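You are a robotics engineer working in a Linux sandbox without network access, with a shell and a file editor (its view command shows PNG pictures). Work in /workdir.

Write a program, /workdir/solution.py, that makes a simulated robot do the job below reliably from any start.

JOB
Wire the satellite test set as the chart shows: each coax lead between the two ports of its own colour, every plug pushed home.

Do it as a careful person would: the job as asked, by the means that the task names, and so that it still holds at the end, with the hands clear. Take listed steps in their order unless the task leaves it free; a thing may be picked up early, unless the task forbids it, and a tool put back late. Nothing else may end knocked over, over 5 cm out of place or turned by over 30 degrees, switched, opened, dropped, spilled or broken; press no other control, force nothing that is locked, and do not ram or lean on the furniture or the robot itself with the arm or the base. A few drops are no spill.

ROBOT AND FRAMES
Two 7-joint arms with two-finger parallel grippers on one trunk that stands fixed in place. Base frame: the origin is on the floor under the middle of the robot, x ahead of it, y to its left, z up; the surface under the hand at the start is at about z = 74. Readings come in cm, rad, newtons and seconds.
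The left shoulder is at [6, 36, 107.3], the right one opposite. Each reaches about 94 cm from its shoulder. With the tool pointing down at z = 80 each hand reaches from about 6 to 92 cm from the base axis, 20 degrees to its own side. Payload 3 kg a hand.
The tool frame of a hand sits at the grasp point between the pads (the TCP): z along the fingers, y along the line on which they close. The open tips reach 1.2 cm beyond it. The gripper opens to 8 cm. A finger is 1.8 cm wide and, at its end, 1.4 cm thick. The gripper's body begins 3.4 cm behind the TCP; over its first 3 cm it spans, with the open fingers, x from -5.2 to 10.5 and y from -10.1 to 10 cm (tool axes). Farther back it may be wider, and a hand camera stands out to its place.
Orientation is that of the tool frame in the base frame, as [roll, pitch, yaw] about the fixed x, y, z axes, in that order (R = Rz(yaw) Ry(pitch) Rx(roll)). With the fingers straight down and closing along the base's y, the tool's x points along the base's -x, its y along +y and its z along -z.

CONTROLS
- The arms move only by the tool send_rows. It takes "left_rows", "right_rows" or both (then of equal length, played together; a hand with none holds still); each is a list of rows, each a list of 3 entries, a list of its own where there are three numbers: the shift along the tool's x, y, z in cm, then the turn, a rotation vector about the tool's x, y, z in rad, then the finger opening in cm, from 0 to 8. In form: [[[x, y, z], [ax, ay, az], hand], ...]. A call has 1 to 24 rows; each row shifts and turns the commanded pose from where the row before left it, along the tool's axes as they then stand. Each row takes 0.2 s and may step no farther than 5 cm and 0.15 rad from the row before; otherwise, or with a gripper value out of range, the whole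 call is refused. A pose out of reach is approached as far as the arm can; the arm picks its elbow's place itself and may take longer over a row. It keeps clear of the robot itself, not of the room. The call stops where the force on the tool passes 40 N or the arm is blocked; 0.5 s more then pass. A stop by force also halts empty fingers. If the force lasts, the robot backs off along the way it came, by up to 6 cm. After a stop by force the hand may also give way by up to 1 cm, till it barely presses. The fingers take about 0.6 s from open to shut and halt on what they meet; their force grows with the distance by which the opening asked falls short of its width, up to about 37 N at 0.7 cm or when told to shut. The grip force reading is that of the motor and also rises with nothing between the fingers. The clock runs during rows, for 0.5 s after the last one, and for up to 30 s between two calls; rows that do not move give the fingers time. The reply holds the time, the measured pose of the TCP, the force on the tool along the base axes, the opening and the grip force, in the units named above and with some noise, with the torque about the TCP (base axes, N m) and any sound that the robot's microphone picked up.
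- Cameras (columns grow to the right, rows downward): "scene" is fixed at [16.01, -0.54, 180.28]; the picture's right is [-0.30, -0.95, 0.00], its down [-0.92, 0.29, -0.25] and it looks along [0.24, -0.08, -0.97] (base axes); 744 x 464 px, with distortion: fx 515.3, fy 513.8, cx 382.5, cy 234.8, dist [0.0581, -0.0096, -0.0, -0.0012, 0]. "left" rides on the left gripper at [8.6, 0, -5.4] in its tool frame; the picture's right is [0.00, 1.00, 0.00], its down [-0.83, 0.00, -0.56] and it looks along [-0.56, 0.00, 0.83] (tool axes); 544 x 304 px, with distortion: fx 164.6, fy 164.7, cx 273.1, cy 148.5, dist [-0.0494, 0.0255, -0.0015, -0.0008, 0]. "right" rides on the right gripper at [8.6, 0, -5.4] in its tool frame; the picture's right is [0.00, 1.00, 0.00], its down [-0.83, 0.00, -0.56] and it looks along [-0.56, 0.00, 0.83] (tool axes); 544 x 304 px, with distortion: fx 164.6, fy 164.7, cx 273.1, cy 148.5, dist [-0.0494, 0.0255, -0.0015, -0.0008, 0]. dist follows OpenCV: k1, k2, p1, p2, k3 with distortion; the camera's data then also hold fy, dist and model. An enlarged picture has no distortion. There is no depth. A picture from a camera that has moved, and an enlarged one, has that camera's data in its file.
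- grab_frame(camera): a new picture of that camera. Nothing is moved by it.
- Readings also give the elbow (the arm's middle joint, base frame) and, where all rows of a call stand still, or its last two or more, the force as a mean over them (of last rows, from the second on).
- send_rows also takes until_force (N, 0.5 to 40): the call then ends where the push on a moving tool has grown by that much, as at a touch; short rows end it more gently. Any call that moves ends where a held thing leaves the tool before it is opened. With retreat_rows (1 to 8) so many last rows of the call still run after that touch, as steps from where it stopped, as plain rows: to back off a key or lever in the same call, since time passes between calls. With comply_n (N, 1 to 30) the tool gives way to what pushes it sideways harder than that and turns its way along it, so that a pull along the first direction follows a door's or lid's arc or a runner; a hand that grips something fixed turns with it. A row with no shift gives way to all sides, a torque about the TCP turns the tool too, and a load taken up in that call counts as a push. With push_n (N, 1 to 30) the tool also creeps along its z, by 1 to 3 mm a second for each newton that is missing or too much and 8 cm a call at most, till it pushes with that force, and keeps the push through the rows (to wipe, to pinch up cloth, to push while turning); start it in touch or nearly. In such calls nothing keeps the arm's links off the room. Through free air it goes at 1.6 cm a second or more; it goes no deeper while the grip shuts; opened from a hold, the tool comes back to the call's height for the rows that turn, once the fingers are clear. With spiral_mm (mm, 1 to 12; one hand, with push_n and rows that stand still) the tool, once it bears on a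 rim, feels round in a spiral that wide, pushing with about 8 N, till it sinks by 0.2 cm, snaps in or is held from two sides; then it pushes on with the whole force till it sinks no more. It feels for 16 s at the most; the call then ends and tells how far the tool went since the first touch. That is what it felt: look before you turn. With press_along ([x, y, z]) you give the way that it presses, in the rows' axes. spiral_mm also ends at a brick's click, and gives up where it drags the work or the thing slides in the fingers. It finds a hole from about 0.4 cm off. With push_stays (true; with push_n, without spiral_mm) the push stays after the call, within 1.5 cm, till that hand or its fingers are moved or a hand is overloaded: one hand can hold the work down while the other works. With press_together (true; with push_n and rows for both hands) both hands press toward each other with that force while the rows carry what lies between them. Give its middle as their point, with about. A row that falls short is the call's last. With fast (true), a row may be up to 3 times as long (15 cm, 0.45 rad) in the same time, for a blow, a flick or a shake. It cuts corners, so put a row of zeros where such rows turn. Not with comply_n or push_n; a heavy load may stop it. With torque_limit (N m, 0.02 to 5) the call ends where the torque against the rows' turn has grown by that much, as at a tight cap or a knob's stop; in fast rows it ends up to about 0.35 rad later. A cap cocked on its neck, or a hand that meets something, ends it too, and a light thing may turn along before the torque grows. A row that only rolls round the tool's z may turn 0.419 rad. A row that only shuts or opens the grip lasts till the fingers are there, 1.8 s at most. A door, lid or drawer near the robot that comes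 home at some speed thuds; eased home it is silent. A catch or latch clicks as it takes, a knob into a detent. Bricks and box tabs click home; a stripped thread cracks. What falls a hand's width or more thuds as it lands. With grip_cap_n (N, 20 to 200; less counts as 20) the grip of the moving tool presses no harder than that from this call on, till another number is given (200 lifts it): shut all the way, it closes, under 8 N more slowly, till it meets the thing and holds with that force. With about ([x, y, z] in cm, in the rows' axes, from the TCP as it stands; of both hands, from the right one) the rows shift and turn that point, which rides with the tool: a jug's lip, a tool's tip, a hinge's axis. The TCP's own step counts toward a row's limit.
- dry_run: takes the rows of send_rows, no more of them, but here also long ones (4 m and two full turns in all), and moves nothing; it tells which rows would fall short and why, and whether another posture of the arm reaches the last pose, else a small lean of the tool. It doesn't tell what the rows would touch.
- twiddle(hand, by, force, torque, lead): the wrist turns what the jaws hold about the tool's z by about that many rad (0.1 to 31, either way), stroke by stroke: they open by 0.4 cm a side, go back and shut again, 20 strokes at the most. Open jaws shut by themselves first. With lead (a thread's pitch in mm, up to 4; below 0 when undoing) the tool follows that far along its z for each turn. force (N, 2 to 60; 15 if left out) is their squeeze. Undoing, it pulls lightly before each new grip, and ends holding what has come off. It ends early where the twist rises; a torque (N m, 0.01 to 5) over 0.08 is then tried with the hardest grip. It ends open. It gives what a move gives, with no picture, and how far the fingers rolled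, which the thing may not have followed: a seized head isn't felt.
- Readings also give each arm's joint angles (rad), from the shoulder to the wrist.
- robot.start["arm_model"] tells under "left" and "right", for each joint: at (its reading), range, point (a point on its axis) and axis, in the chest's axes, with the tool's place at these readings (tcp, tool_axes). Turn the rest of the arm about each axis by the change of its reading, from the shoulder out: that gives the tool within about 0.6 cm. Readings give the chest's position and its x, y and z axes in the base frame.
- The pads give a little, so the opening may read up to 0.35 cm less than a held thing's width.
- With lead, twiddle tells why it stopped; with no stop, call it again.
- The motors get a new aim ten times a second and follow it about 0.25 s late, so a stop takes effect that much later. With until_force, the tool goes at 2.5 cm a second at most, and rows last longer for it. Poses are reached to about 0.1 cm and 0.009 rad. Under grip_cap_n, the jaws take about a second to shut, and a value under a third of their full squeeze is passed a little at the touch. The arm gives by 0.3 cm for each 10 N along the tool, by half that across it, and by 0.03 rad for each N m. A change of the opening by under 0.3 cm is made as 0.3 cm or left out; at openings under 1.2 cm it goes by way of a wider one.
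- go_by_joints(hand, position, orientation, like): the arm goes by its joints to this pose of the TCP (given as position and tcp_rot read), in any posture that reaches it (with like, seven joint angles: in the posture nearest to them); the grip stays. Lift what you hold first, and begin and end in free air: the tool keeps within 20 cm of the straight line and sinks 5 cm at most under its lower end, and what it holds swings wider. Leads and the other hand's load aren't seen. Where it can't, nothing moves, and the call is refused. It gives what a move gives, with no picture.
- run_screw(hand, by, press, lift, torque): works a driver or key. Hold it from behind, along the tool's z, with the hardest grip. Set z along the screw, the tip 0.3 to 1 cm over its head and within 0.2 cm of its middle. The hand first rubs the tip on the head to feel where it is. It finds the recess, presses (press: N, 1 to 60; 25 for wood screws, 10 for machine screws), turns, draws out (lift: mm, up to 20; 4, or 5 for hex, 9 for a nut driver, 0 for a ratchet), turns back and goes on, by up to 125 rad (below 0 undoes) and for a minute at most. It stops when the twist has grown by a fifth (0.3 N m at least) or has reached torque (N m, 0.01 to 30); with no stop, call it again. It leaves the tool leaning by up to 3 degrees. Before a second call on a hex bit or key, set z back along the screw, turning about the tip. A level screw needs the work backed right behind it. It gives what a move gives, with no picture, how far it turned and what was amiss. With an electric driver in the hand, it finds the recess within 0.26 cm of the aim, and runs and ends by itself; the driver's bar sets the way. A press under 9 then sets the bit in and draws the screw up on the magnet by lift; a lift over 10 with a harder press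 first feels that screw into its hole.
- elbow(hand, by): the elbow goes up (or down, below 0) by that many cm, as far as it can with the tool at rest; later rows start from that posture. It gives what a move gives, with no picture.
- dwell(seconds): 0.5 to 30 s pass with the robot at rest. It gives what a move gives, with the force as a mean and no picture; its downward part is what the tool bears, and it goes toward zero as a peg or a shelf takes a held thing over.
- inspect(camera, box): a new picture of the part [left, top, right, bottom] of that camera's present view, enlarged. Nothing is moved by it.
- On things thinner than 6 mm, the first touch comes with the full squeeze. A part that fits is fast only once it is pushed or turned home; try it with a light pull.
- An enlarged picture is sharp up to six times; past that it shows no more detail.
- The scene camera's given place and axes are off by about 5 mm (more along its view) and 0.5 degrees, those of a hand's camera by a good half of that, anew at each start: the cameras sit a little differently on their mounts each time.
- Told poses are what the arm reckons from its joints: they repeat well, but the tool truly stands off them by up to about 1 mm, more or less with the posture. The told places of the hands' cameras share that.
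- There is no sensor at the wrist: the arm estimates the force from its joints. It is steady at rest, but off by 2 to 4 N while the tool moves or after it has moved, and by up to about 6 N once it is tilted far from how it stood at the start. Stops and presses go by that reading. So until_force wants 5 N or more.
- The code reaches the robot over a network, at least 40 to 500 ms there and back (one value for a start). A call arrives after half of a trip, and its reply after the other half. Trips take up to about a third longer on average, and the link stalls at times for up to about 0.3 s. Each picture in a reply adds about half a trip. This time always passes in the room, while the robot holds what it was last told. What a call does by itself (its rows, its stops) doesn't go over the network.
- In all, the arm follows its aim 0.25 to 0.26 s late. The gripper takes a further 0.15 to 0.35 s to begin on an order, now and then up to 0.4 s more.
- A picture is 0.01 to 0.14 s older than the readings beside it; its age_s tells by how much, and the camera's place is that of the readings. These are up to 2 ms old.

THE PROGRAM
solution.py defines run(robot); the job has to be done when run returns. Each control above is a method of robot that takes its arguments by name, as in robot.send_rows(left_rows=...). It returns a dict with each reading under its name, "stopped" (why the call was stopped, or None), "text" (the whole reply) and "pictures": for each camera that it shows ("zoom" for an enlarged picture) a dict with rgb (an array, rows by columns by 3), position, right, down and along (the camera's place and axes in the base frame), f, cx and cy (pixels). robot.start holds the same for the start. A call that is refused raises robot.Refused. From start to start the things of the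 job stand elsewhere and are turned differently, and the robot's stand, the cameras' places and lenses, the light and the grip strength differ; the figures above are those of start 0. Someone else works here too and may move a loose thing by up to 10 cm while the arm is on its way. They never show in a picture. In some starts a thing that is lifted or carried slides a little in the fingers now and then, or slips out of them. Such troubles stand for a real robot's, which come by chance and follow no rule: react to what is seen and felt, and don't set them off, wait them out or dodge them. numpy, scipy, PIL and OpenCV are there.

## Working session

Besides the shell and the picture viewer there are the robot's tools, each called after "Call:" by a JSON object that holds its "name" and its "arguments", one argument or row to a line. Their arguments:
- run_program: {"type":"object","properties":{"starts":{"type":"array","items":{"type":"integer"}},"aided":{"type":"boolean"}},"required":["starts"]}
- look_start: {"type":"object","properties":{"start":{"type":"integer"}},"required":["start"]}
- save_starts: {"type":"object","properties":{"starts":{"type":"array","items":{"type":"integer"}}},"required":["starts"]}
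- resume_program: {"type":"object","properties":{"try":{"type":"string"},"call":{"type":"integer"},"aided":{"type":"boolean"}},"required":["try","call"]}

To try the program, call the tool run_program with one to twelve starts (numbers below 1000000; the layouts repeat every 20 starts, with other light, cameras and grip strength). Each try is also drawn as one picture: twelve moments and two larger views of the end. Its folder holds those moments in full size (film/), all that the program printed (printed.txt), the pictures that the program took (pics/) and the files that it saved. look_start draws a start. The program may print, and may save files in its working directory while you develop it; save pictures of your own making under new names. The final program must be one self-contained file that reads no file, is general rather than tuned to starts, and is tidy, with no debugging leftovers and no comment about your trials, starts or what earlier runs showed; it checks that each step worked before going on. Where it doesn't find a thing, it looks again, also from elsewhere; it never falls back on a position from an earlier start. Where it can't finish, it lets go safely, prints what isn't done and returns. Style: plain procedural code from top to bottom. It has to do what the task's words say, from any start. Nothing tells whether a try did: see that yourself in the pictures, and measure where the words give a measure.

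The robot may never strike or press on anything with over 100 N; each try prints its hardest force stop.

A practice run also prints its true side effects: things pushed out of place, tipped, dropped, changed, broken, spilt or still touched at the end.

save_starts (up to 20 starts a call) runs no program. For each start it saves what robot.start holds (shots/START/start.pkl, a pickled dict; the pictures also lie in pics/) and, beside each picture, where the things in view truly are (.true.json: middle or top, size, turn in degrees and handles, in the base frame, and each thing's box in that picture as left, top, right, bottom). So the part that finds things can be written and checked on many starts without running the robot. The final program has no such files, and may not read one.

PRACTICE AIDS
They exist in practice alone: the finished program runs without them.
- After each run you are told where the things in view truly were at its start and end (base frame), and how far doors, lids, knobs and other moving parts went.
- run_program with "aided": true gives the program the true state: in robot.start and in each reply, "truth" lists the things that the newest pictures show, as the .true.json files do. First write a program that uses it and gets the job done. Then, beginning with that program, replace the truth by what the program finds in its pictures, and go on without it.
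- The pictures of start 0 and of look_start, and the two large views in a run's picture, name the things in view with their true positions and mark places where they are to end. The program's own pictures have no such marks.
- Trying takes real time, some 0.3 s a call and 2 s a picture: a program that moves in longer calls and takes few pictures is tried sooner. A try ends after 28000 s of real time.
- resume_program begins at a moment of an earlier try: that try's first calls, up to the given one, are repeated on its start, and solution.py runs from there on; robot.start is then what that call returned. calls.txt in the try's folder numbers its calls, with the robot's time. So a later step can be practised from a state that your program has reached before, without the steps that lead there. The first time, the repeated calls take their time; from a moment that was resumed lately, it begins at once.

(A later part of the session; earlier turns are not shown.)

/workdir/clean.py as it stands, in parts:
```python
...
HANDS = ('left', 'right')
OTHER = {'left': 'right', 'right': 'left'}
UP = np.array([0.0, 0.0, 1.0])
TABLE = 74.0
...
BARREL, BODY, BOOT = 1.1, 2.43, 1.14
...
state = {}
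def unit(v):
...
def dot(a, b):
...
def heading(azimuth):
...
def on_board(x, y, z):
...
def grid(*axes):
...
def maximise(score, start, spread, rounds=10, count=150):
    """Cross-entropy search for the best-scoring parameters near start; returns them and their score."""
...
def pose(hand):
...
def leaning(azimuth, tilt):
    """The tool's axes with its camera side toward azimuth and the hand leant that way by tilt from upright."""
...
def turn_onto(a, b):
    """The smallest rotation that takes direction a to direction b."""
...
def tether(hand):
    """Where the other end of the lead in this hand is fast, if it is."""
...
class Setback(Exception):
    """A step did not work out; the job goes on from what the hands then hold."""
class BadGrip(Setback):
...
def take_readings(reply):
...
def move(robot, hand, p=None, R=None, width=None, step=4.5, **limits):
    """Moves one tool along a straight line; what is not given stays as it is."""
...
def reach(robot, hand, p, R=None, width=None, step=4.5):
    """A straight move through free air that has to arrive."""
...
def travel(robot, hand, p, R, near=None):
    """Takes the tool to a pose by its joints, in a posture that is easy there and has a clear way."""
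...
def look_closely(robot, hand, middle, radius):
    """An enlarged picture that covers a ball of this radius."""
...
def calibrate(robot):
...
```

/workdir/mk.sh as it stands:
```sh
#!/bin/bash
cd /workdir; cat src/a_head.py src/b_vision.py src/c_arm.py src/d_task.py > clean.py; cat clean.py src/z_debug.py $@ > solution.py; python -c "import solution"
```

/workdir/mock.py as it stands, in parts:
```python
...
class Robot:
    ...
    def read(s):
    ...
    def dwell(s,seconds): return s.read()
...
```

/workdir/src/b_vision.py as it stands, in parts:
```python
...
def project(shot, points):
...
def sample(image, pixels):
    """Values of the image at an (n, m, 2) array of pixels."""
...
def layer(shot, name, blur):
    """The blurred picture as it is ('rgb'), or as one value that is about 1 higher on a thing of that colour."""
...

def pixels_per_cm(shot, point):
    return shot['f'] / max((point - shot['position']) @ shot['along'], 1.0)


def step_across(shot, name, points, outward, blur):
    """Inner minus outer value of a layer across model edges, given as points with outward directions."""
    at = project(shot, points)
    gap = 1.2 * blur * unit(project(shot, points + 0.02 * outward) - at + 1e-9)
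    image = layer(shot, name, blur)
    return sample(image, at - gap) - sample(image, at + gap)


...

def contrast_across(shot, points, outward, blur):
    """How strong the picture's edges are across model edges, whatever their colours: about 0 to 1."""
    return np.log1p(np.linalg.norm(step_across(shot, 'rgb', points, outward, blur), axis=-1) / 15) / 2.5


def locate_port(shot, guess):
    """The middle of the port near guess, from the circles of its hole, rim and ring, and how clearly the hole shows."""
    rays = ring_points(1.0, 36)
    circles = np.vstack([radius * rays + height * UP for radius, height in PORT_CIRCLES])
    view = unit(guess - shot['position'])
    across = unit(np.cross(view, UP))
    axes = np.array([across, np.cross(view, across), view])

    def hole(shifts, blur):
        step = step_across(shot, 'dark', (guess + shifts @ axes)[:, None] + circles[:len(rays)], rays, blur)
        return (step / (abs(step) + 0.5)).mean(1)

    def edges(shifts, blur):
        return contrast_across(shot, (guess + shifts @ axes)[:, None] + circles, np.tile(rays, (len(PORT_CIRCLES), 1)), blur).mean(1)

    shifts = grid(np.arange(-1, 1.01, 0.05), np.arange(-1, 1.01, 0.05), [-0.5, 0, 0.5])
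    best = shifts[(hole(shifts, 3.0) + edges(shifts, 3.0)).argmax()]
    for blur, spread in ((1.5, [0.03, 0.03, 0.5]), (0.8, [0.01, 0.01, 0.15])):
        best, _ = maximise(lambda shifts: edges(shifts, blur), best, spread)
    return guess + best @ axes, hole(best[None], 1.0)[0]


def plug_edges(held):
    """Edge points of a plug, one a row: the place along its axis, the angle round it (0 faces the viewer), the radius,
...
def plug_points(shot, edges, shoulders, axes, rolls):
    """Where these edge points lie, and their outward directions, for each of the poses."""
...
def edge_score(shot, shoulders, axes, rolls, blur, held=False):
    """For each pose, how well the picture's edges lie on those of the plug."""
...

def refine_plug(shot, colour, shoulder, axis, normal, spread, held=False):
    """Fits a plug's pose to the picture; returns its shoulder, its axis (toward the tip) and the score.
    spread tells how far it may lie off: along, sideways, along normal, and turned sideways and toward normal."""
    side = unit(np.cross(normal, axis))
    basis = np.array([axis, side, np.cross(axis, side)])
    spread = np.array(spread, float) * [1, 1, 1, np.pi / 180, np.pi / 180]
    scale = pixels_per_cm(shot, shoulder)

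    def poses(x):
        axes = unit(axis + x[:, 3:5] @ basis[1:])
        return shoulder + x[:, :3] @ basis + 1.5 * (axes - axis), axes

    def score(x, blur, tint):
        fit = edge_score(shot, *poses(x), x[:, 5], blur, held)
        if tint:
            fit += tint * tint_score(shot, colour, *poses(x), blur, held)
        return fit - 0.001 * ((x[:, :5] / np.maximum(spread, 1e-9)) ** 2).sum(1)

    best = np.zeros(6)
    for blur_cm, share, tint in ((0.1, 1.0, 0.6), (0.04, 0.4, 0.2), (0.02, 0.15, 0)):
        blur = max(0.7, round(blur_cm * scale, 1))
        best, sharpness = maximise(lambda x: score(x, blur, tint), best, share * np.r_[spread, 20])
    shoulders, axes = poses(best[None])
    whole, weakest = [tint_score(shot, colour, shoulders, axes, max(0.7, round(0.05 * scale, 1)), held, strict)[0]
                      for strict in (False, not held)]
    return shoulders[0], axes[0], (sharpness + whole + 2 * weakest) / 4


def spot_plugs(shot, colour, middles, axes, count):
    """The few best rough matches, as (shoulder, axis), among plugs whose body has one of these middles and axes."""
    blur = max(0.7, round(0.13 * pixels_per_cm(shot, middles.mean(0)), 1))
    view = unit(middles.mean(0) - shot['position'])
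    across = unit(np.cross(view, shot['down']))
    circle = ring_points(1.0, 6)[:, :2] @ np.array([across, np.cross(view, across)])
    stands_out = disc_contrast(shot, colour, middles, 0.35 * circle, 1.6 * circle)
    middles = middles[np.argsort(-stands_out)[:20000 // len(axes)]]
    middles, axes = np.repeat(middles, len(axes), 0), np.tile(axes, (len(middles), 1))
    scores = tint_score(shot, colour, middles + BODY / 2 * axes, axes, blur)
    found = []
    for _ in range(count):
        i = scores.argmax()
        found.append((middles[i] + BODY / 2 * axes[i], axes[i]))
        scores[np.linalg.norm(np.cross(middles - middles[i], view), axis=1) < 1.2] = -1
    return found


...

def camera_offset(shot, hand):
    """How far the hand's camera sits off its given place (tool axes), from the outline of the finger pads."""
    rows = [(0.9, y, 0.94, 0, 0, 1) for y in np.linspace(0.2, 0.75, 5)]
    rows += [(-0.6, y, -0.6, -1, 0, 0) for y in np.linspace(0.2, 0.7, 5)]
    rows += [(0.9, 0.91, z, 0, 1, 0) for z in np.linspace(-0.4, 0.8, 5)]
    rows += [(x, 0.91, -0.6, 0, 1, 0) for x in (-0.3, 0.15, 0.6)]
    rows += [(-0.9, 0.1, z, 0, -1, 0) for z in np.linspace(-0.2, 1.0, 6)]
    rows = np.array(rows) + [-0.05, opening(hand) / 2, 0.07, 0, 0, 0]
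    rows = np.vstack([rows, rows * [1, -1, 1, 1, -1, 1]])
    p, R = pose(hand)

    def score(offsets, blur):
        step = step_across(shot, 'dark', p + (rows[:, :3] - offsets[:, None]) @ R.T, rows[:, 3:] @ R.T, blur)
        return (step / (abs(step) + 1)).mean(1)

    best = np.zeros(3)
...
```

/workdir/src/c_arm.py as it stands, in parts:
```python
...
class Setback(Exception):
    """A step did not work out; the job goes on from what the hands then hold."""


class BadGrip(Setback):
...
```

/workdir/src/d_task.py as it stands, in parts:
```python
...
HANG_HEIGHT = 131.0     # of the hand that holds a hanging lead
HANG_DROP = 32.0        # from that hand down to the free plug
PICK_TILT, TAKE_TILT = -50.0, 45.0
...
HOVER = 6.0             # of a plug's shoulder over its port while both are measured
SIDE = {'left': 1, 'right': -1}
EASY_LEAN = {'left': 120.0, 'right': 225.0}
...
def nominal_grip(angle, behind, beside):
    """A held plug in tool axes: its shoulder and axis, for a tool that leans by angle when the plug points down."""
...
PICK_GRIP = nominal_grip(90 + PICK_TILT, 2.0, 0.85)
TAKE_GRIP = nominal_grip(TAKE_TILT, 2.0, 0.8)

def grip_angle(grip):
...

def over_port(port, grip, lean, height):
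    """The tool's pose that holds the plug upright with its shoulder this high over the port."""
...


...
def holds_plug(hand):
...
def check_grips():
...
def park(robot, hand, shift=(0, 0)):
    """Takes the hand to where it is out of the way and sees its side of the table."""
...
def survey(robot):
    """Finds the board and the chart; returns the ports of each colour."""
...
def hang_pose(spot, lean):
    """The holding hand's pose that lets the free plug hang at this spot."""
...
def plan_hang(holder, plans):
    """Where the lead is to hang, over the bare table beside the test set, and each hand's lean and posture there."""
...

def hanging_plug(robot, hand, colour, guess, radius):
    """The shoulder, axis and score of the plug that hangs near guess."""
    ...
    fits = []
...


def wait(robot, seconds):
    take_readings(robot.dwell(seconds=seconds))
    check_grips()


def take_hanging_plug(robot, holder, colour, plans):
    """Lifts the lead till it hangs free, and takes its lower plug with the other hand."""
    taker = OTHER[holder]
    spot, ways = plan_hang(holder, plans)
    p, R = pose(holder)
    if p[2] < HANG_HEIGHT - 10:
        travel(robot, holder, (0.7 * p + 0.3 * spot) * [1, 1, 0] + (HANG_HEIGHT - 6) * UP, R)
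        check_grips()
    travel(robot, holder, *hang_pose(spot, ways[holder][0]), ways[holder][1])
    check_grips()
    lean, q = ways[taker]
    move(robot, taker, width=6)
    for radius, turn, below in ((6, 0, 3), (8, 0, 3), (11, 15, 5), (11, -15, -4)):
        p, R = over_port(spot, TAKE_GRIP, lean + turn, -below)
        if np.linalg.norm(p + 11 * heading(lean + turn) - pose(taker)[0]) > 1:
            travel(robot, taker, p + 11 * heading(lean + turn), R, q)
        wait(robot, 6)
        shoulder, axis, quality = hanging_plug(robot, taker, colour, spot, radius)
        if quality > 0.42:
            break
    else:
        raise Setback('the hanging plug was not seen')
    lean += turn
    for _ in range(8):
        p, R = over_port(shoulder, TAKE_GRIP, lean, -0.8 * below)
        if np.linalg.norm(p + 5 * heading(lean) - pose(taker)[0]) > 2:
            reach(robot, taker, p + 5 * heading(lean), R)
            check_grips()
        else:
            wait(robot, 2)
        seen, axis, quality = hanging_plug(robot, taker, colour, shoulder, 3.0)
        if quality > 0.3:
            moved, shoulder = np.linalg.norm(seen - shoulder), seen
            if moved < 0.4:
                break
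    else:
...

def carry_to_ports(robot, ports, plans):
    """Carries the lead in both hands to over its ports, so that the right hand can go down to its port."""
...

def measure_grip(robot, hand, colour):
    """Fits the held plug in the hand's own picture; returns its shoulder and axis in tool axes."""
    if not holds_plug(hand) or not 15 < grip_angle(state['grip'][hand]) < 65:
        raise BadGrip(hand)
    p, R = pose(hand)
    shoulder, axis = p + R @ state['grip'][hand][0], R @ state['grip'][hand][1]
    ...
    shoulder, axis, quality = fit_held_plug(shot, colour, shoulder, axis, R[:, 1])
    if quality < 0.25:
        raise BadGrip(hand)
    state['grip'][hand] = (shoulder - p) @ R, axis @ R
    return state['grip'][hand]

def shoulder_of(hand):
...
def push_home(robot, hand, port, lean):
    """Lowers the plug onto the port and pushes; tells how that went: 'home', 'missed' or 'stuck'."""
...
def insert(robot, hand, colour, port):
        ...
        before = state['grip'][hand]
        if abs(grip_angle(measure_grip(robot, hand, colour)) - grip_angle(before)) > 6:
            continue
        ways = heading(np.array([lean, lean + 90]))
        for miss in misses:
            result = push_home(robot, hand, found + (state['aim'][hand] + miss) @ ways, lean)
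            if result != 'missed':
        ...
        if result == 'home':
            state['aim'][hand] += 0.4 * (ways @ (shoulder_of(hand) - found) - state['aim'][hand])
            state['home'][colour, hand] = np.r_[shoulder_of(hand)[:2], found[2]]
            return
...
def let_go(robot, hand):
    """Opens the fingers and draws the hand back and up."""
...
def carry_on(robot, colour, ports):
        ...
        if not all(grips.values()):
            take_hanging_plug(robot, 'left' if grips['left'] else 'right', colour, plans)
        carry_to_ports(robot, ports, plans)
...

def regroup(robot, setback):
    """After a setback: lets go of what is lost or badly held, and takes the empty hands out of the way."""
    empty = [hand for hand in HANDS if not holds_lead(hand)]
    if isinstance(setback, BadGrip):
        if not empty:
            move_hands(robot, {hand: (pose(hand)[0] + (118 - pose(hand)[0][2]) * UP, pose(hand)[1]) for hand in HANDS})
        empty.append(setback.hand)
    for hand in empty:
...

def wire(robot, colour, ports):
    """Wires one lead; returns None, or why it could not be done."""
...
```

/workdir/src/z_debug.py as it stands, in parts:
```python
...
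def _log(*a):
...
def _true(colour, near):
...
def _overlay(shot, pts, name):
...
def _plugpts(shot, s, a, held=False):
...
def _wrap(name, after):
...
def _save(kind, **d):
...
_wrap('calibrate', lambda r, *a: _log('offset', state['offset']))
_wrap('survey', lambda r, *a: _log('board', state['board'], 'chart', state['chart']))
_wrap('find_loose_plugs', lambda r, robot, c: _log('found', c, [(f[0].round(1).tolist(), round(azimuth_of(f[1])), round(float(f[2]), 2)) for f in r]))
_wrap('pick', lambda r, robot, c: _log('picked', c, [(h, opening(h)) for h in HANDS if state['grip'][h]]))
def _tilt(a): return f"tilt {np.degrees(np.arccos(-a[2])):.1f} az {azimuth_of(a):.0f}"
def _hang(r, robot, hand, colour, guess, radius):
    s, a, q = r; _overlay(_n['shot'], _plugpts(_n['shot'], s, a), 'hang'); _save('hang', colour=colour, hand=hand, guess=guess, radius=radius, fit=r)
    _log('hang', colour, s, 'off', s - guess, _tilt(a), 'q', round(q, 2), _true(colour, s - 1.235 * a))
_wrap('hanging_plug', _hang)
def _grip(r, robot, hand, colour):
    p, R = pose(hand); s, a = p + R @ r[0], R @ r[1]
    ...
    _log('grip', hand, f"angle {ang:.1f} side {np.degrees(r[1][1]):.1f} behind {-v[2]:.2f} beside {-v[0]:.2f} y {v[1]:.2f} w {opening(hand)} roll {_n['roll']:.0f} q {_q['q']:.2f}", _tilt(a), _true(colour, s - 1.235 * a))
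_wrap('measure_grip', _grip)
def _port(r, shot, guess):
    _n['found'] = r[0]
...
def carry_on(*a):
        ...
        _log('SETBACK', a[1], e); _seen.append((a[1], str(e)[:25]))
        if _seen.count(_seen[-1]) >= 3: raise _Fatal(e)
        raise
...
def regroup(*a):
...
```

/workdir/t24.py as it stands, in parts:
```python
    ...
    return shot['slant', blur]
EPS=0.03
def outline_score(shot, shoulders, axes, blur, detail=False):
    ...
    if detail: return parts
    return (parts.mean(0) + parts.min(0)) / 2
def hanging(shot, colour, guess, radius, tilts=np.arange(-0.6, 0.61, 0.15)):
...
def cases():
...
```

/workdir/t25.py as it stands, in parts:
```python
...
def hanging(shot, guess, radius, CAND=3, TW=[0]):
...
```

View /workdir/v/m.png

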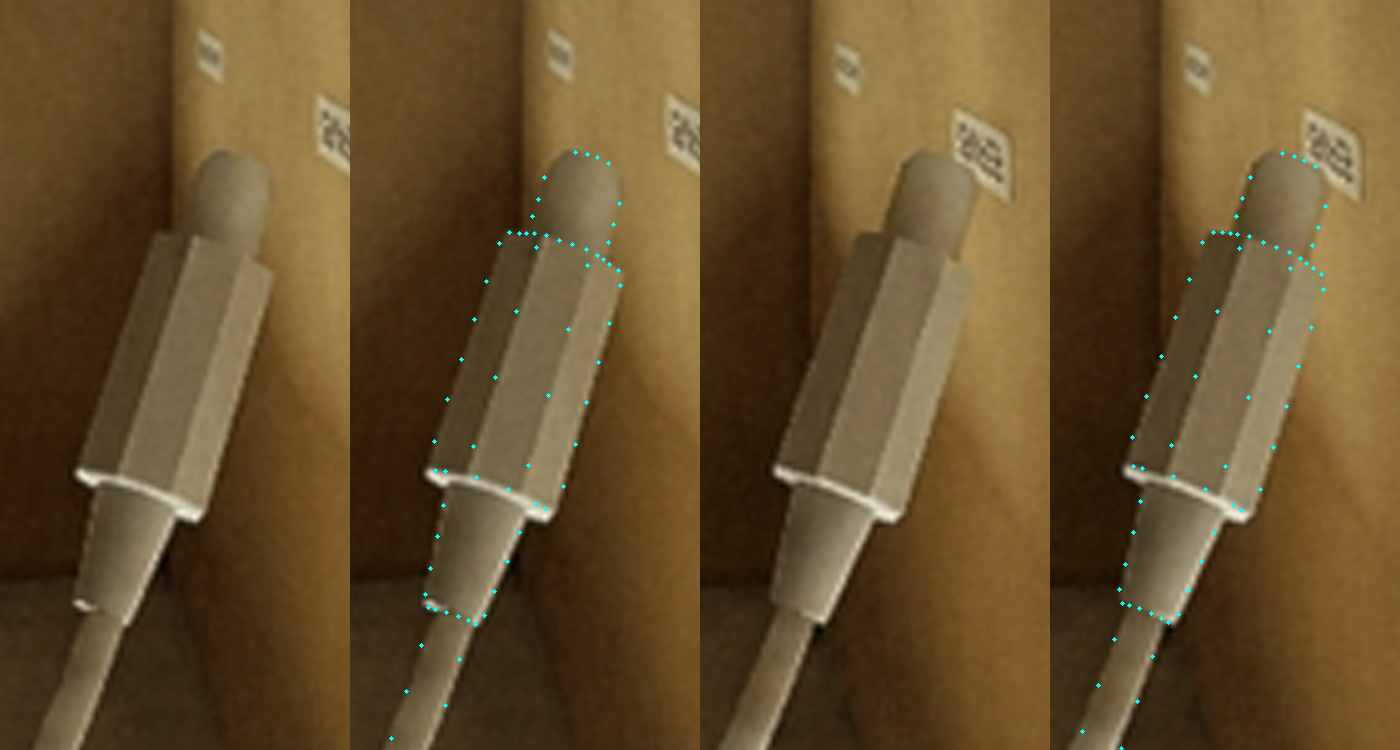

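```bash
cd /workdir && python - <<'E'
s=open('t24.py').read()
s=s.replace("    return (parts.mean(0) + parts.min(0)) / 2","    return (W0 * parts[0] + parts[1:].mean(0) + W1 * parts[1:].min(0)) / (1 + W0 + W1)").replace("EPS=0.03","EPS=0.03; W0=0.5; W1=0.5")
open('t24.py','w').write(s)
E
cat > t26.py <<'E'
from t25 import *
C=[c for k,c in enumerate(cases()) if c[2]['tilt']>20 and (c[1]['radius']>4 or k%4==0) or c[0][5:22] in ('019_start25/d_221','019_start25/d_289','019_start23/d_189','017_start22/d_072','019_start23/d_245','019_start21/d_196','019_start24/d_201')]
for arg in sys.argv[1:]:
  t24.W0,t24.W1=map(float,arg.split(',')); print(arg)
  for f,d,t,c in C:
    sh={k:v for k,v in d['shot'].items() if isinstance(k,str)}; view=unit(c-sh['position']); across=unit(np.cross(view,UP)); B=np.array([across,np.cross(across,view),view])
    t0=time.time(); A,E,q2=hanging(sh,d['guess']+1.2*UP,min(d['radius'],5),3,[0]); t0=time.time()-t0
    tl=lambda a: np.degrees(np.arccos(-a[2]))
    print(f[9:22],d['colour'][:3],t['tilt'],'%.0f q%.2f/%.2f'%(tl(A[1]),A[2],q2),B@(E[0]-1.235*E[1]-c),'%.0f %.2f %.1fs'%(tl(E[1]),E[2],t0))
E
(OMP_NUM_THREADS=1 timeout 570 python t26.py 0.5,0.5 > /tmp/a0 &  OMP_NUM_THREADS=1 timeout 570 python t26.py 0.5,1.5 > /tmp/a1; wait); cat /tmp/a0 /tmp/a1
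```

```text
0.5,0.5
start22/d_072 bla 3 13 q0.77/0.38 [ 0.02 -0.01  0.09] 3 0.46 3.0s
start21/d_196 whi 2 3 q0.76/0.51 [-0.11 -0.03 -1.22] 3 0.52 2.2s
start23/d_189 whi 2 4 q0.75/0.47 [-0.18 -0.08  0.17] 4 0.49 2.8s
start23/d_243 whi 30 22 q0.70/0.46 [-0.14 -0.1  -0.36] 32 0.52 1.9s
start23/d_245 whi 30 30 q0.67/0.46 [-0.05 -0.04 -0.12] 30 0.47 1.0s
start23/d_253 whi 30 22 q0.68/0.48 [-0.18 -0.04 -0.24] 30 0.49 1.0s
start23/d_268 whi 30 23 q0.68/0.52 [-0.17 -0.07 -0.4 ] 32 0.49 2.0s
start23/d_270 whi 30 24 q0.64/0.46 [-0.17 -0.09 -0.36] 31 0.50 1.8s
start23/d_296 whi 30 23 q0.64/0.40 [-0.09 -0.08 -0.3 ] 32 0.52 1.6s
start23/d_298 whi 30 24 q0.59/0.41 [-0.09 -0.1  -0.42] 32 0.52 1.8s
start23/d_329 whi 30 24 q0.60/0.40 [-0.17 -0.1  -0.35] 31 0.51 1.8s
start23/d_331 whi 30 29 q0.58/0.41 [-0.15 -0.09 -0.48] 33 0.49 1.8s
start24/d_201 whi 3 2 q0.75/0.42 [-0.03 -0.16 -0.5 ] 3 0.42 2.4s
start25/d_221 whi 2 1 q0.73/0.46 [ 0.15 -0.06 -0.05] 3 0.42 1.9s
start25/d_289 whi 3 2 q0.71/0.50 [ 0.17 -0.04 -0.25] 4 0.50 2.0s
0.5,1.5
start22/d_072 bla 3 14 q0.80/0.53 [ 0.02 -0.01  0.11] 3 0.46 3.2s
start21/d_196 whi 2 2 q0.80/0.58 [-0.12 -0.03 -1.23] 3 0.52 2.1s
start23/d_189 whi 2 4 q0.80/0.48 [-0.18 -0.08  0.15] 4 0.49 2.6s
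start23/d_243 whi 30 22 q0.74/0.48 [-0.14 -0.1  -0.4 ] 32 0.52 1.7s
start23/d_245 whi 30 22 q0.71/0.42 [-0.05 -0.04 -0.13] 30 0.47 1.1s
start23/d_253 whi 30 25 q0.72/0.41 [-0.18 -0.04 -0.22] 30 0.49 1.0s
start23/d_268 whi 30 21 q0.74/0.55 [-0.17 -0.07 -0.39] 32 0.49 2.1s
start23/d_270 whi 30 20 q0.70/0.49 [-0.17 -0.09 -0.37] 32 0.50 2.0s
start23/d_296 whi 30 22 q0.69/0.41 [-0.09 -0.08 -0.31] 32 0.52 2.0s
start23/d_298 whi 30 22 q0.65/0.44 [-0.09 -0.1  -0.54] 24 0.50 2.0s
start23/d_329 whi 30 23 q0.65/0.46 [-0.17 -0.1  -0.35] 31 0.51 2.0s
start23/d_331 whi 30 29 q0.64/0.36 [-0.16 -0.09 -0.42] 33 0.49 2.0s
start24/d_201 whi 3 2 q0.79/0.48 [-0.03 -0.15 -0.48] 3 0.42 2.3s
start25/d_221 whi 2 1 q0.77/0.56 [ 0.15 -0.06 -0.07] 3 0.42 1.8s
start25/d_289 whi 3 3 q0.76/0.58 [ 0.17 -0.03 -0.23] 4 0.50 1.9s
```

```bash
cd /workdir && cp -r src src_v2 && python - <<'E'
s=open('src/b_vision.py').read()
s=s.replace('''def step_across(shot, name, points, outward, blur):
    """Inner minus outer value of a layer across model edges, given as points with outward directions."""
    at = project(shot, points)
    gap = 1.2 * blur * unit(project(shot, points + 0.02 * outward) - at + 1e-9)
    image = layer(shot, name, blur)
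    return sample(image, at - gap) - sample(image, at + gap)
''','''def blur_for(shot, point, size):
    """The blur, in pixels, that matches a size in cm at that point."""
    return max(0.7, round(size * shot['f'] / max((point - shot['position']) @ shot['along'], 1.0), 1))


def project_edges(shot, points, outward):
    """The pixels and the outward directions in the picture of model edges, given as points with outward directions."""
    at = project(shot, points)
    return at, unit(project(shot, points + 0.02 * outward) - at + 1e-9)


def step_across(shot, name, points, outward, blur):
    """Inner minus outer value of a layer across model edges."""
    at, out = project_edges(shot, points, outward)
    image = layer(shot, name, blur)
    return sample(image, at - 1.2 * blur * out) - sample(image, at + 1.2 * blur * out)


def contrast_across(shot, points, outward, blur):
    """How strong the picture's edges are across model edges, whatever their colours: about 0 to 1."""
    return np.log1p(np.linalg.norm(step_across(shot, 'rgb', points, outward, blur), axis=-1) / 15) / 2.5


def agreement_with(shot, points, outward, blur):
    """How well the picture's edges, however faint, run along model edges: from -1 (across them) to 1."""
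    if ('slant', blur) not in shot:
        r, g, b = cv2.split(np.log(layer(shot, 'rgb', blur) + 14))
        image = cv2.merge([(r + g + b) / 3, 1.5 * (r - g), 1.5 * (g - b)])
        dx, dy = [cv2.Sobel(image, -1, *order) * blur / 8 for order in ((1, 0), (0, 1))]
        xx, yy, xy = dot(dx, dx), dot(dy, dy), dot(dx, dy)
        shot['slant', blur] = cv2.merge([xx - yy, 2 * xy]) / (xx + yy + 0.03 ** 2)[..., None]
    at, out = project_edges(shot, points, outward)
    x, y = out[..., 0], out[..., 1]
    return dot(sample(shot['slant', blur], at), np.stack([x * x - y * y, 2 * x * y], -1))
''')
s=s.replace('''def pixels_per_cm(shot, point):
    return shot['f'] / max((point - shot['position']) @ shot['along'], 1.0)


''','')
s=s.replace('''def contrast_across(shot, points, outward, blur):
    """How strong the picture's edges are across model edges, whatever their colours: about 0 to 1."""
    return np.log1p(np.linalg.norm(step_across(shot, 'rgb', points, outward, blur), axis=-1) / 15) / 2.5


def locate_port''','def locate_port')
s=s.replace('''    scale = pixels_per_cm(shot, shoulder)

''','\n')
s=s.replace('''    for blur_cm, share, tint in ((0.1, 1.0, 0.6), (0.04, 0.4, 0.2), (0.02, 0.15, 0)):
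        blur = max(0.7, round(blur_cm * scale, 1))
''','''    for size, share, tint in ((0.1, 1.0, 0.6), (0.04, 0.4, 0.2), (0.02, 0.15, 0)):
        blur = blur_for(shot, shoulder, size)
''')
s=s.replace("max(0.7, round(0.05 * scale, 1))","blur_for(shot, shoulder, 0.05)")
s=s.replace('''    blur = max(0.7, round(0.13 * pixels_per_cm(shot, middles.mean(0)), 1))
''','''    blur = blur_for(shot, middles.mean(0), 0.13)
''')
s=s.replace('''def refine_plug(''','''def outline_score(shot, shoulders, axes, blur):
    """For each pose, how well the picture's edges run along the plug's ends and along each of its sides."""
    edges = plug_edges(False)
    edges = edges[abs(edges[:, 1]) != 22]
    match = agreement_with(shot, *plug_points(shot, edges, shoulders, axes, np.zeros(len(axes))), blur)
    parts = edges[:, 5] * (1 + (edges[:, 0] < -BODY))
    sides = np.array([match[:, parts == part].mean(1) for part in (-2, -1, 1, 2)])
    return (match[:, parts == 0].mean(1) + 2 * sides.mean(0) + sides.min(0)) / 4


def refine_plug(''')
s=s.replace('''def camera_offset(''','''def hanging_plug(shot, guess, radius):
    """The middle, axis and score of the plug that hangs within radius of guess. Its distance is only rough."""
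    distance = np.linalg.norm(guess - shot['position'])
    view = (guess - shot['position']) / distance
    across = unit(np.cross(view, UP))
    upward = np.cross(across, view)

    def poses(x):
        middles = shot['position'] + (distance * view + x[:, :2] @ [across, upward]) * (1 + x[:, 2:3] / distance)
        axes = unit(x[:, 3:5] @ [across, np.cross(UP, across)] - UP)
        return middles + BODY / 2 * axes, axes

    def outline(x, size):
        return outline_score(shot, *poses(x), blur_for(shot, guess, size)) - 0.07 * (x[:, 3:5] ** 2).sum(1)

    fits, steps = [], np.arange(-radius, radius + 0.1, 0.25)
    for depth in (-radius / 2, 0, radius / 2):
        tries = grid(steps, steps, [depth], np.linspace(-0.8, 0.8, 9), [0])
        scores = outline(tries, 0.12)
        for _ in range(3):
            best = tries[scores.argmax()]
            scores[np.linalg.norm(tries[:, :2] - best[:2], axis=1) < 0.8] = -1
            fits.append(maximise(lambda x: outline(x, 0.07), best, [0.12, 0.25, 1.0, 0.1, 0.3], 8, 100))
    best, quality = max(fits, key=lambda fit: fit[1])
    best = np.r_[best, 0]
    for size, share in ((0.04, 1.0), (0.02, 0.4)):
        best, _ = maximise(lambda x: edge_score(shot, *poses(x), x[:, 5], blur_for(shot, guess, size)), best,
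                           share * np.array([0.04, 0.06, 0.4, 0.03, 0.12, 25]))
    shoulders, axes = poses(best[None])
    return shoulders[0] - BODY / 2 * axes[0], axes[0], quality


def camera_offset(''')
open('src/b_vision.py','w').write(s)

s=open('src/d_task.py').read()
a=s.index('def hanging_plug'); b=s.index('def carry_to_ports')
s=s[:a]+'''def wait(robot, seconds):
    take_readings(robot.dwell(seconds=seconds))
    check_grips()


def lift_to_hang(robot, holder, spot, lean, q):
    """Lifts the lead clear of everything and lets its free plug hang at the spot."""
    p, R = pose(holder)
    if p[2] < HANG_HEIGHT - 10:
        travel(robot, holder, (0.7 * p + 0.3 * spot) * [1, 1, 0] + (HANG_HEIGHT - 6) * UP, R)
        check_grips()
    travel(robot, holder, *hang_pose(spot, lean), q)
    check_grips()


def viewpoint(middle, lean, distance, above):
    """The taking hand's pose for a look at a hanging plug."""
    p, R = over_port(middle, TAKE_GRIP, lean, above - BODY / 2)
    return p + distance * heading(lean), R


def find_hanging_plug(robot, hand, spot, lean, q):
    """Looks for the hanging plug from one place after another; returns its middle and the lean that showed it."""
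    for radius, turn, above in ((5, 0, -3), (7, 0, -3), (9, 15, -5), (9, -15, 4)):
        p, R = viewpoint(spot, lean + turn, 11, above)
        if np.linalg.norm(p - pose(hand)[0]) > 1:
            travel(robot, hand, p, R, q)
        wait(robot, 5)
        middle, _, quality = hanging_plug(look_closely(robot, hand, spot, radius + 2.5), spot, radius)
        if quality > 0.55 and np.linalg.norm(middle - spot) < radius + 2:
            return middle, lean + turn
    raise Setback('the hanging plug was not seen')


def triangulate_hanging_plug(robot, hand, middle, lean):
    """The middle and axis of the hanging plug, from a look from above and one from below that agree."""
    for _ in range(5):
        sightings = []
        for above in (3.0, -2.5):
            reach(robot, hand, *viewpoint(middle, lean, 5, above))
            check_grips()
            shot = look_closely(robot, hand, middle, 5.0)
            seen, axis, quality = hanging_plug(shot, middle, 2.5)
            if quality > 0.55:
                middle = seen
                sightings.append((seen, axis, unit(seen - shot['position'])))
        if len(sightings) == 2:
            seen, axes, rays = map(np.array, zip(*sightings))
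            weights = np.eye(3) - 0.995 * rays[:, :, None] * rays[:, None]
            middle = np.linalg.solve(weights.sum(0), np.einsum('nij,nj->i', weights, seen))
            if np.linalg.norm(np.cross(seen - middle, rays), axis=1).max() < 0.12:
                return middle, unit(axes.sum(0))
    raise Setback('the hanging plug did not come to rest')


def take_hanging_plug(robot, holder, plans):
    """Lifts the lead till it hangs free, and takes its lower plug with the other hand."""
    taker = OTHER[holder]
    spot, ways = plan_hang(holder, plans)
    lift_to_hang(robot, holder, spot, *ways[holder])
    move(robot, taker, width=6)
    middle, lean = find_hanging_plug(robot, taker, spot + BODY / 2 * UP, *ways[taker])
    middle, axis = triangulate_hanging_plug(robot, taker, middle, lean)
    R = turn_onto(-UP, axis) @ leaning(lean, TAKE_TILT)
    reach(robot, taker, middle + BODY / 2 * axis - R @ TAKE_GRIP[0], R, 4, step=1.0)
    move(robot, taker, width=0)
    if not holds_plug(taker):
        raise Setback('the fingers missed the hanging plug')
    state['grip'][taker] = TAKE_GRIP


'''+s[b:]
s=s.replace("TAKE_GRIP = nominal_grip(TAKE_TILT, 2.0, 0.8)","TAKE_GRIP = nominal_grip(TAKE_TILT, 2.05, 0.75)")
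s=s.replace('''def over_port(''','''def grip_is_good(grip, slack):
    """Whether the plug lies deep enough between the pads for a push, and stands far enough out of them to go home."""
    beside, _, behind = -leaning(0.0, grip_angle(grip)) @ grip[0]
    return abs(grip_angle(grip) - 43) < 14 + 30 * slack and behind > 1.6 - slack and beside < 1.3 + slack


def over_port(''',1)
s=s.replace('''def measure_grip(robot, hand, colour):''','''def measure_grip(robot, hand, colour, slack):''')
s=s.replace('''    if not holds_plug(hand) or not 15 < grip_angle(state['grip'][hand]) < 65:
        raise BadGrip(hand)
    p, R = pose(hand)''','''    if not holds_plug(hand) or not grip_is_good(state['grip'][hand], 0.4):
        raise BadGrip(hand)
    p, R = pose(hand)''')
s=s.replace('''    if quality < 0.25:
        raise BadGrip(hand)
    state['grip'][hand] = (shoulder - p) @ R, axis @ R
    return state['grip'][hand]''','''    grip = (shoulder - p) @ R, axis @ R
    if quality < 0.25 or not grip_is_good(grip, slack):
        raise BadGrip(hand)
    state['grip'][hand] = grip
    return grip''')
s=s.replace("measure_grip(robot, hand, colour)) - grip","measure_grip(robot, hand, colour, 0.3)) - grip")
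s=s.replace("            measure_grip(robot, hand, colour)\n","            measure_grip(robot, hand, colour, 0)\n")
s=s.replace("else 'right', colour, plans)","else 'right', plans)")
s=s.replace('''        ways = heading(np.array([lean, lean + 90]))
        for miss in misses:
            result = push_home(robot, hand, found + (state['aim'][hand] + miss) @ ways, lean)''','''        for ahead, aside in misses:
            result = push_home(robot, hand, found + (AIM_AHEAD + ahead) * heading(lean) + aside * heading(lean + 90), lean)''')
s=s.replace('''            state['aim'][hand] += 0.4 * (ways @ (shoulder_of(hand) - found) - state['aim'][hand])
''','')
s=s.replace("SIDE = {","AIM_AHEAD = 0.17        # a held plug looks this much nearer to the camera than it is\nSIDE = {",1)
a=s.index('def wire(')
s=s[:a]+'''def lay_down(robot, hand):
    """Lowers the lead that this hand alone holds, and lets go of it."""
    if tether(hand) is None:
        spot = on_board(-6, SIDE[hand] * 30, HANG_HEIGHT - HANG_DROP)
        lift_to_hang(robot, hand, spot, EASY_LEAN[hand], None)
        move(robot, hand, on_board(-6, SIDE[hand] * 38, TABLE + 12), step=2.0)
    move(robot, hand, pose(hand)[0] * [1, 1, 0] + (TABLE + 4) * UP, step=1.0, until_force=8)
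    let_go(robot, hand)
    park(robot, hand)


def empty_hands(robot):
    """Puts down whatever is held and parks both hands."""
    try:
        regroup(robot, BadGrip('left') if all(map(holds_lead, HANDS)) else None)
        for hand in filter(holds_lead, HANDS):
            lay_down(robot, hand)
    except Setback:
        for hand in filter(holds_lead, HANDS):
            let_go(robot, hand)


def wire(robot, colour, ports):
    """Wires one lead; returns None, or why it could not be done."""
    state['lead'], trouble = colour, None
    for _ in range(5):
        try:
            if trouble:
                regroup(robot, trouble)
            return carry_on(robot, colour, ports)
        except Setback as setback:
            trouble = setback
    empty_hands(robot)
    return trouble


def check_ports(robot):
    """Looks at each port that has been given its plug, and strikes out those that stand open."""
    for (colour, hand), port in list(state['home'].items()):
        if locate_port(look_closely(robot, hand, port, 3.0), port)[1] > 9:
            del state['home'][colour, hand]


def work(robot, pairs):
    """Wires the leads, with further rounds for those that are left over; prints what is not done."""
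    troubles = {}

    def unwired():
        return [colour for colour in pairs if any((colour, hand) not in state['home'] for hand in HANDS)]

    for _ in range(3):
        for colour in unwired():
            troubles[colour] = wire(robot, colour, pairs[colour])
        check_ports(robot)
        if not unwired():
            break
    for colour in unwired():
        print(f"The {colour} lead is not wired: {troubles.get(colour) or 'a plug came out again'}.")


def run(robot):
    state.clear()
    state.update({'readings': dict(robot.start), 'offset': {}, 'mount': {}, 'home': {}, 'failed picks': [], 'pops': 0,
                  'grip': dict.fromkeys(HANDS), 'width': dict.fromkeys(HANDS, 8.0), 'chance': np.random.default_rng(1),
                  'board': np.array([150.0, 50, 0]), 'chart': np.array([300.0, 0, 0])})
    calibrate(robot)
    try:
        pairs = survey(robot)
    except Setback as setback:
        print(f'No lead is wired: {setback}.')
        return
    work(robot, pairs)
'''
open('src/d_task.py','w').write(s)

s=open('src/z_debug.py').read()
a=s.index('def _hang('); b=s.index('def _grip(')
s=s[:a]+'''def _hang(r, shot, guess, radius):
    m, a, q = r; colour = state['lead']; s = m + BODY / 2 * a
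    _overlay(shot, _plugpts(shot, s, a), 'hang'); _save('hang', colour=colour, guess=guess - 1.2 * UP, radius=radius, fit=(s, a, q))
    _log('hang', colour, m, 'off', m - guess, _tilt(a), 'q', round(q, 2), _true(colour, m))
_wrap('hanging_plug', _hang)
_wrap('triangulate_hanging_plug', lambda r, *a: _log('tri', r[0], _tilt(r[1]), _true(state['lead'], r[0])))
_fh = fit_held_plug
def fit_held_plug(shot, colour, *a):
    r = _fh(shot, colour, *a); hand = min(HANDS, key=lambda h: np.linalg.norm(pose(h)[0] - r[0])); p, R = pose(hand)
    _grip(((r[0] - p) @ R, r[1] @ R), None, hand, colour); return r
'''+s[b:]
s=s.replace("_wrap('measure_grip', _grip)\n","")
s=s.replace("_wrap('survey', lambda r, *a: _log('board', state['board'], 'chart', state['chart']))","""_wrap('survey', lambda r, *a: _log('board', state['board'], 'chart', state['chart']))
def _empty_ports(r, robot):
    for h in HANDS: park(robot, h)
    for c in r:
        for h in HANDS: _log('empty', c, h); locate_port(look_closely(robot, h, r[c][h], 3.0), r[c][h])
_wrap('survey', _empty_ports)""")
s=s.replace(">= 3: raise _Fatal",">= 4: raise _Fatal")
open('src/z_debug.py','w').write(s)
E
./mk.sh; cat mock.py
```

```text
"""kinematic mock: checks planning on all layouts"""
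import sys, time, pickle, glob, json
import numpy as np
import os
V=os.environ.get('V')
G={}
exec(''.join(open(f'src/{n}.py').read() for n in ('a_head','b_vision','c_arm','d_task')),G)
globals().update({k:v for k,v in G.items() if not k.startswith('__')})
np.set_printoptions(precision=1, suppress=True, linewidth=200)
def truth(s):
    T={}
    for f in glob.glob(f'shots/{s%20}/pics/*.true.json'):
        for t in json.load(open(f))['things']: T[(t['name'],tuple(t['centre']))]=t
    return list(T.values())
class Refused(Exception): pass
class Robot:
    Refused=Refused
    def __init__(s,st):
        s.q={h:np.array(st[h+'_joint angles']) for h in HANDS}; s.w=dict.fromkeys(HANDS,8.0); s.start=s.read(); s.worst={}; s.tag=''; s.n=0; s.legs=0; s.dist=0
    def read(s):
        r={'stopped':None,'heard':None,'t':0}
        for h in HANDS:
            p,R,_=chain(h,s.q[h]); r[h+'_position']=p[0]; r[h+'_tcp_rot']=Rotation.from_matrix(R[0]).as_euler('xyz'); r[h+'_joint angles']=s.q[h]; r[h+'_gripper_width']=s.w[h] or 1.3
        return r
    def note(s,k,v):
        if v<s.worst.get(k,(99,))[0]:
            s.worst[k]=(round(float(v),1),s.where())
    def where(s):
            f=sys._getframe(); names=[]
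            while f: names.append(f.f_code.co_name); f=f.f_back
            return str(state.get('lead'))[0]+':'+[n for n in names if n in('pick','take_hanging_plug','carry_to_ports','insert','let_go','park','survey','unplug','regroup')][0][:6]
    def check(s):
        B={h:chain(h,s.q[h]) for h in HANDS}
        s.note('arms',(np.linalg.norm(B['left'][2][0][:,None]-B['right'][2][0],axis=-1)-BALL_RADII[:,None]-BALL_RADII).min())
        if state['board'][0]<100:
          for h in HANDS:
            p,R,b=B[h]; s.note('hand',clearance(p[0]+HAND_POINTS@R[0].T).min()); s.note('link',(np.minimum(clearance(b[0,:12]),b[0,:12,2]-74)-LINK_RADII).min())
            s.note('joint',10*np.minimum(s.q[h]-JOINT_RANGE[:,0],JOINT_RANGE[:,1]-s.q[h]).min())
        if all(state['grip'].values()): s.note('span',34-np.linalg.norm(B['left'][0]-B['right'][0]))
    def go_by_joints(s,hand,position,orientation,like):
        q0=s.q[hand]; q=np.array(like); P=chain(hand,q0+np.linspace(0,1,20)[:,None]*(q-q0))[0]
        d=unit(P[-1]-P[0]+1e-9); t=np.clip((P-P[0])@d,0,np.linalg.norm(P[-1]-P[0]))
        if np.linalg.norm(P-P[0]-t[:,None]*d,axis=1).max()>20 or P[:,2].min()<min(P[0,2],P[-1,2])-5: s.n+=1; raise Refused('no way')
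        s.legs+=1; s.dist+=np.abs(q-q0).max(); s.note('big',-np.abs(q-q0).max())
        if V: print('   go',s.where(),hand[0],P[-1],q0,'->',q,'strain',strain(q[None]),'crowd',crowding(hand,q,s.q[OTHER[hand]]))
        for a in np.linspace(0,1,12): s.q[hand]=q0+a*(q-q0); s.check()
        return s.read()
    def dwell(s,seconds): return s.read()
    def send_rows(s,until_force=None,**rows):
        P={h:[x[0] for x in chain(h,s.q[h])[:2]] for h in HANDS}; snap=False
        for i in range(len(list(rows.values())[0])):
            for h in HANDS:
                if h+'_rows' in rows:
                    sh,tu,w=rows[h+'_rows'][i]; p,R=P[h]; p=p+R@sh; R=R@Rotation.from_rotvec(tu).as_matrix(); P[h]=[p,R]; s.w[h]=w
                    if until_force==26: snap=True; continue
                    q=postures(h,p,R)
                    if not len(q): s.note('unreach',0); continue
                    d=np.abs(q-s.q[h]).max(1); s.note('jump',-10*d.min()); s.q[h]=q[(((q-s.q[h])**2).sum(1)+0.05*strain(q)).argmin()]
            s.check()
        r=s.read()
        if snap: r['heard']='snap'
        return r
BOARDS=pickle.load(open('boards.pkl','rb'))
def one(k):
    st=pickle.load(open(f'shots/{k}/start.pkl','rb')); T=truth(k); b,c=BOARDS[k]; rob=Robot(st)
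    def survey(robot):
        for hand,y in (('right',-20),('left',22)): G['travel'](robot,hand,np.array([46,y,106.]),leaning(180.,-5))
        state['board'],state['chart']=b,c; P=placed(PORTS,b)
        return {col:{'left':P[i],'right':P[j]} for col,(i,j) in dict(red=(1,4),black=(3,5),yellow=(0,6),green=(2,7),white=(8,9)).items()}
    def plugs(col):
        out=[]
        for t in T:
            if t['name']==col+' coax plug':
                a=heading(np.float64(t['yaw'])+90.0); p=np.array(t['centre'],float); p[2]=74+FLAT
                lead=[u for u in T if u['name']==col+' coax lead'][0]['centre']
                a=max([heading(np.float64(t['yaw'])+d) for d in (0,90,180,270.)],key=lambda a:a@(p-lead))
                out.append((p+1.235*a,a,0.5))
        return out
    def find(robot,col):
        for h in HANDS: G['park'](robot,h)
        return plugs(col)
    G.update(survey=survey,calibrate=lambda r:0,find_loose_plugs=find,look_closely=lambda *a:None,
      lying_plugs=lambda shot,col,pl,n:[f for f in plugs(col) if np.linalg.norm(f[0]-1.215*f[1]-pl.mean(0))<1],
      hanging_plug=lambda r,h,c,g,rad:(g,-UP,0.7),fit_held_plug=lambda shot,c,s,a,cl:(s,a,0.6),locate_port=lambda sh,g:(g,0.6),
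      shoulder_of=lambda h:(pose(h)[0]+pose(h)[1]@state['grip'][h][0]))
    log=[]
    def co(*a):
        try: return CO(*a)
        except Setback as e: log.append(f'{a[1]}: {e}'); raise
    def pp(pl):
        r=PP(pl)
        if r[3]!=PICK_TILT or r[4]: log.append(f'{state["lead"]} pick {r[0]} {r[3]} {r[4]}')
        return r
    G.update(carry_on=co,plan_pick=pp)
    t=time.process_time(); G['run'](rob)
    print(k,b,len(state['home']),'legs',rob.legs,'ref',rob.n,'dist',round(rob.dist),round(time.process_time()-t),'s',' '.join(f'{k}={v[0]}({v[1]})' for k,v in rob.worst.items()),log[:4],flush=True)
CO,PP=G['carry_on'],G['plan_pick']
for k in (map(int,sys.argv[1:]) if sys.argv[1:] else range(20)): one(k)
```

```bash
cd /workdir && python - <<'E'
s=open('src/c_arm.py').read()
s=s.replace('''    """A step did not work out; the job goes on from what the hands then hold."""
''','''    """A step did not work out; the job goes on from what the hands then hold."""
    hand = None         # the hand that has to let go of its plug first
''')
open('src/c_arm.py','w').write(s)
s=open('src/d_task.py').read()
s=s.replace('''def regroup(robot, setback):
    """After a setback: lets go of what is lost or badly held, and takes the empty hands out of the way."""''','''def regroup(robot, release):
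    """After a setback: the hand named by release lets go of its plug, and the empty hands go out of the way."""''')
s=s.replace("    if isinstance(setback, BadGrip):\n","    if release and release not in empty:\n").replace("empty.append(setback.hand)","empty.append(release)")
s=s.replace("regroup(robot, trouble)","regroup(robot, trouble.hand)").replace("BadGrip('left') if all","'left' if all")
open('src/d_task.py','w').write(s)
s=open('mock.py').read()
s=s.replace("look_closely=lambda *a:None","look_closely=lambda r,h,*a:{'position':pose(h)[0]+pose(h)[1]@[8.6,0,-5.4]}").replace("hanging_plug=lambda r,h,c,g,rad","hanging_plug=lambda sh,g,rad")
open('mock.py','w').write(s)
E
./mk.sh; (OMP_NUM_THREADS=1 python mock.py 6 8 11 > /tmp/a0 & OMP_NUM_THREADS=1 python mock.py 13 15 16 > /tmp/a1; wait); cat /tmp/a0 /tmp/a1
```

```text
6 [ 56.4 -10.3   0.3] 10 legs 50 ref 3 dist 61 20 s big=-2.7(r:take_h) arms=3.3(w:let_go) hand=1.0(b:let_go) link=-2.3(r:pick) joint=4.2(g:take_h) jump=-9.4(w:carry_) span=5.6(g:carry_) []
8 [52.5  5.6  0.9] 10 legs 45 ref 2 dist 57 16 s big=-2.8(b:take_h) arms=4.1(w:carry_) hand=1.1(b:let_go) link=3.8(r:pick) joint=3.1(w:take_h) jump=-14.3(w:let_go) span=5.5(g:carry_) ['green pick left -50.0 -24']
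11 [47.3  0.5 -0.3] 10 legs 51 ref 6 dist 61 16 s big=-3.1(b:take_h) arms=3.8(w:carry_) hand=0.8(w:insert) link=-1.5(r:pick) joint=2.8(g:take_h) jump=-10.2(w:let_go) span=5.5(g:carry_) ['green pick left -50.0 -12']
13 [52.9 -8.6  0. ] 10 legs 47 ref 3 dist 59 19 s big=-2.8(r:take_h) arms=1.6(w:park) hand=1.0(r:let_go) link=-2.0(y:let_go) joint=3.3(w:insert) jump=-11.2(y:let_go) span=5.5(g:carry_) ['green pick left -50.0 -24']
15 [57.9  6.4  0.6] 10 legs 46 ref 2 dist 53 17 s big=-2.8(b:take_h) arms=3.7(w:carry_) hand=0.9(r:insert) link=2.2(y:let_go) joint=3.6(w:take_h) jump=-11.1(w:carry_) span=5.5(g:carry_) ['green pick left -50.0 -12']
16 [56.8  1.9  0.7] 10 legs 45 ref 1 dist 55 18 s big=-2.9(b:take_h) arms=4.1(y:carry_) hand=0.9(r:insert) link=-1.1(g:pick) joint=2.9(w:pick) jump=-13.1(y:carry_) span=5.5(g:carry_) []
```

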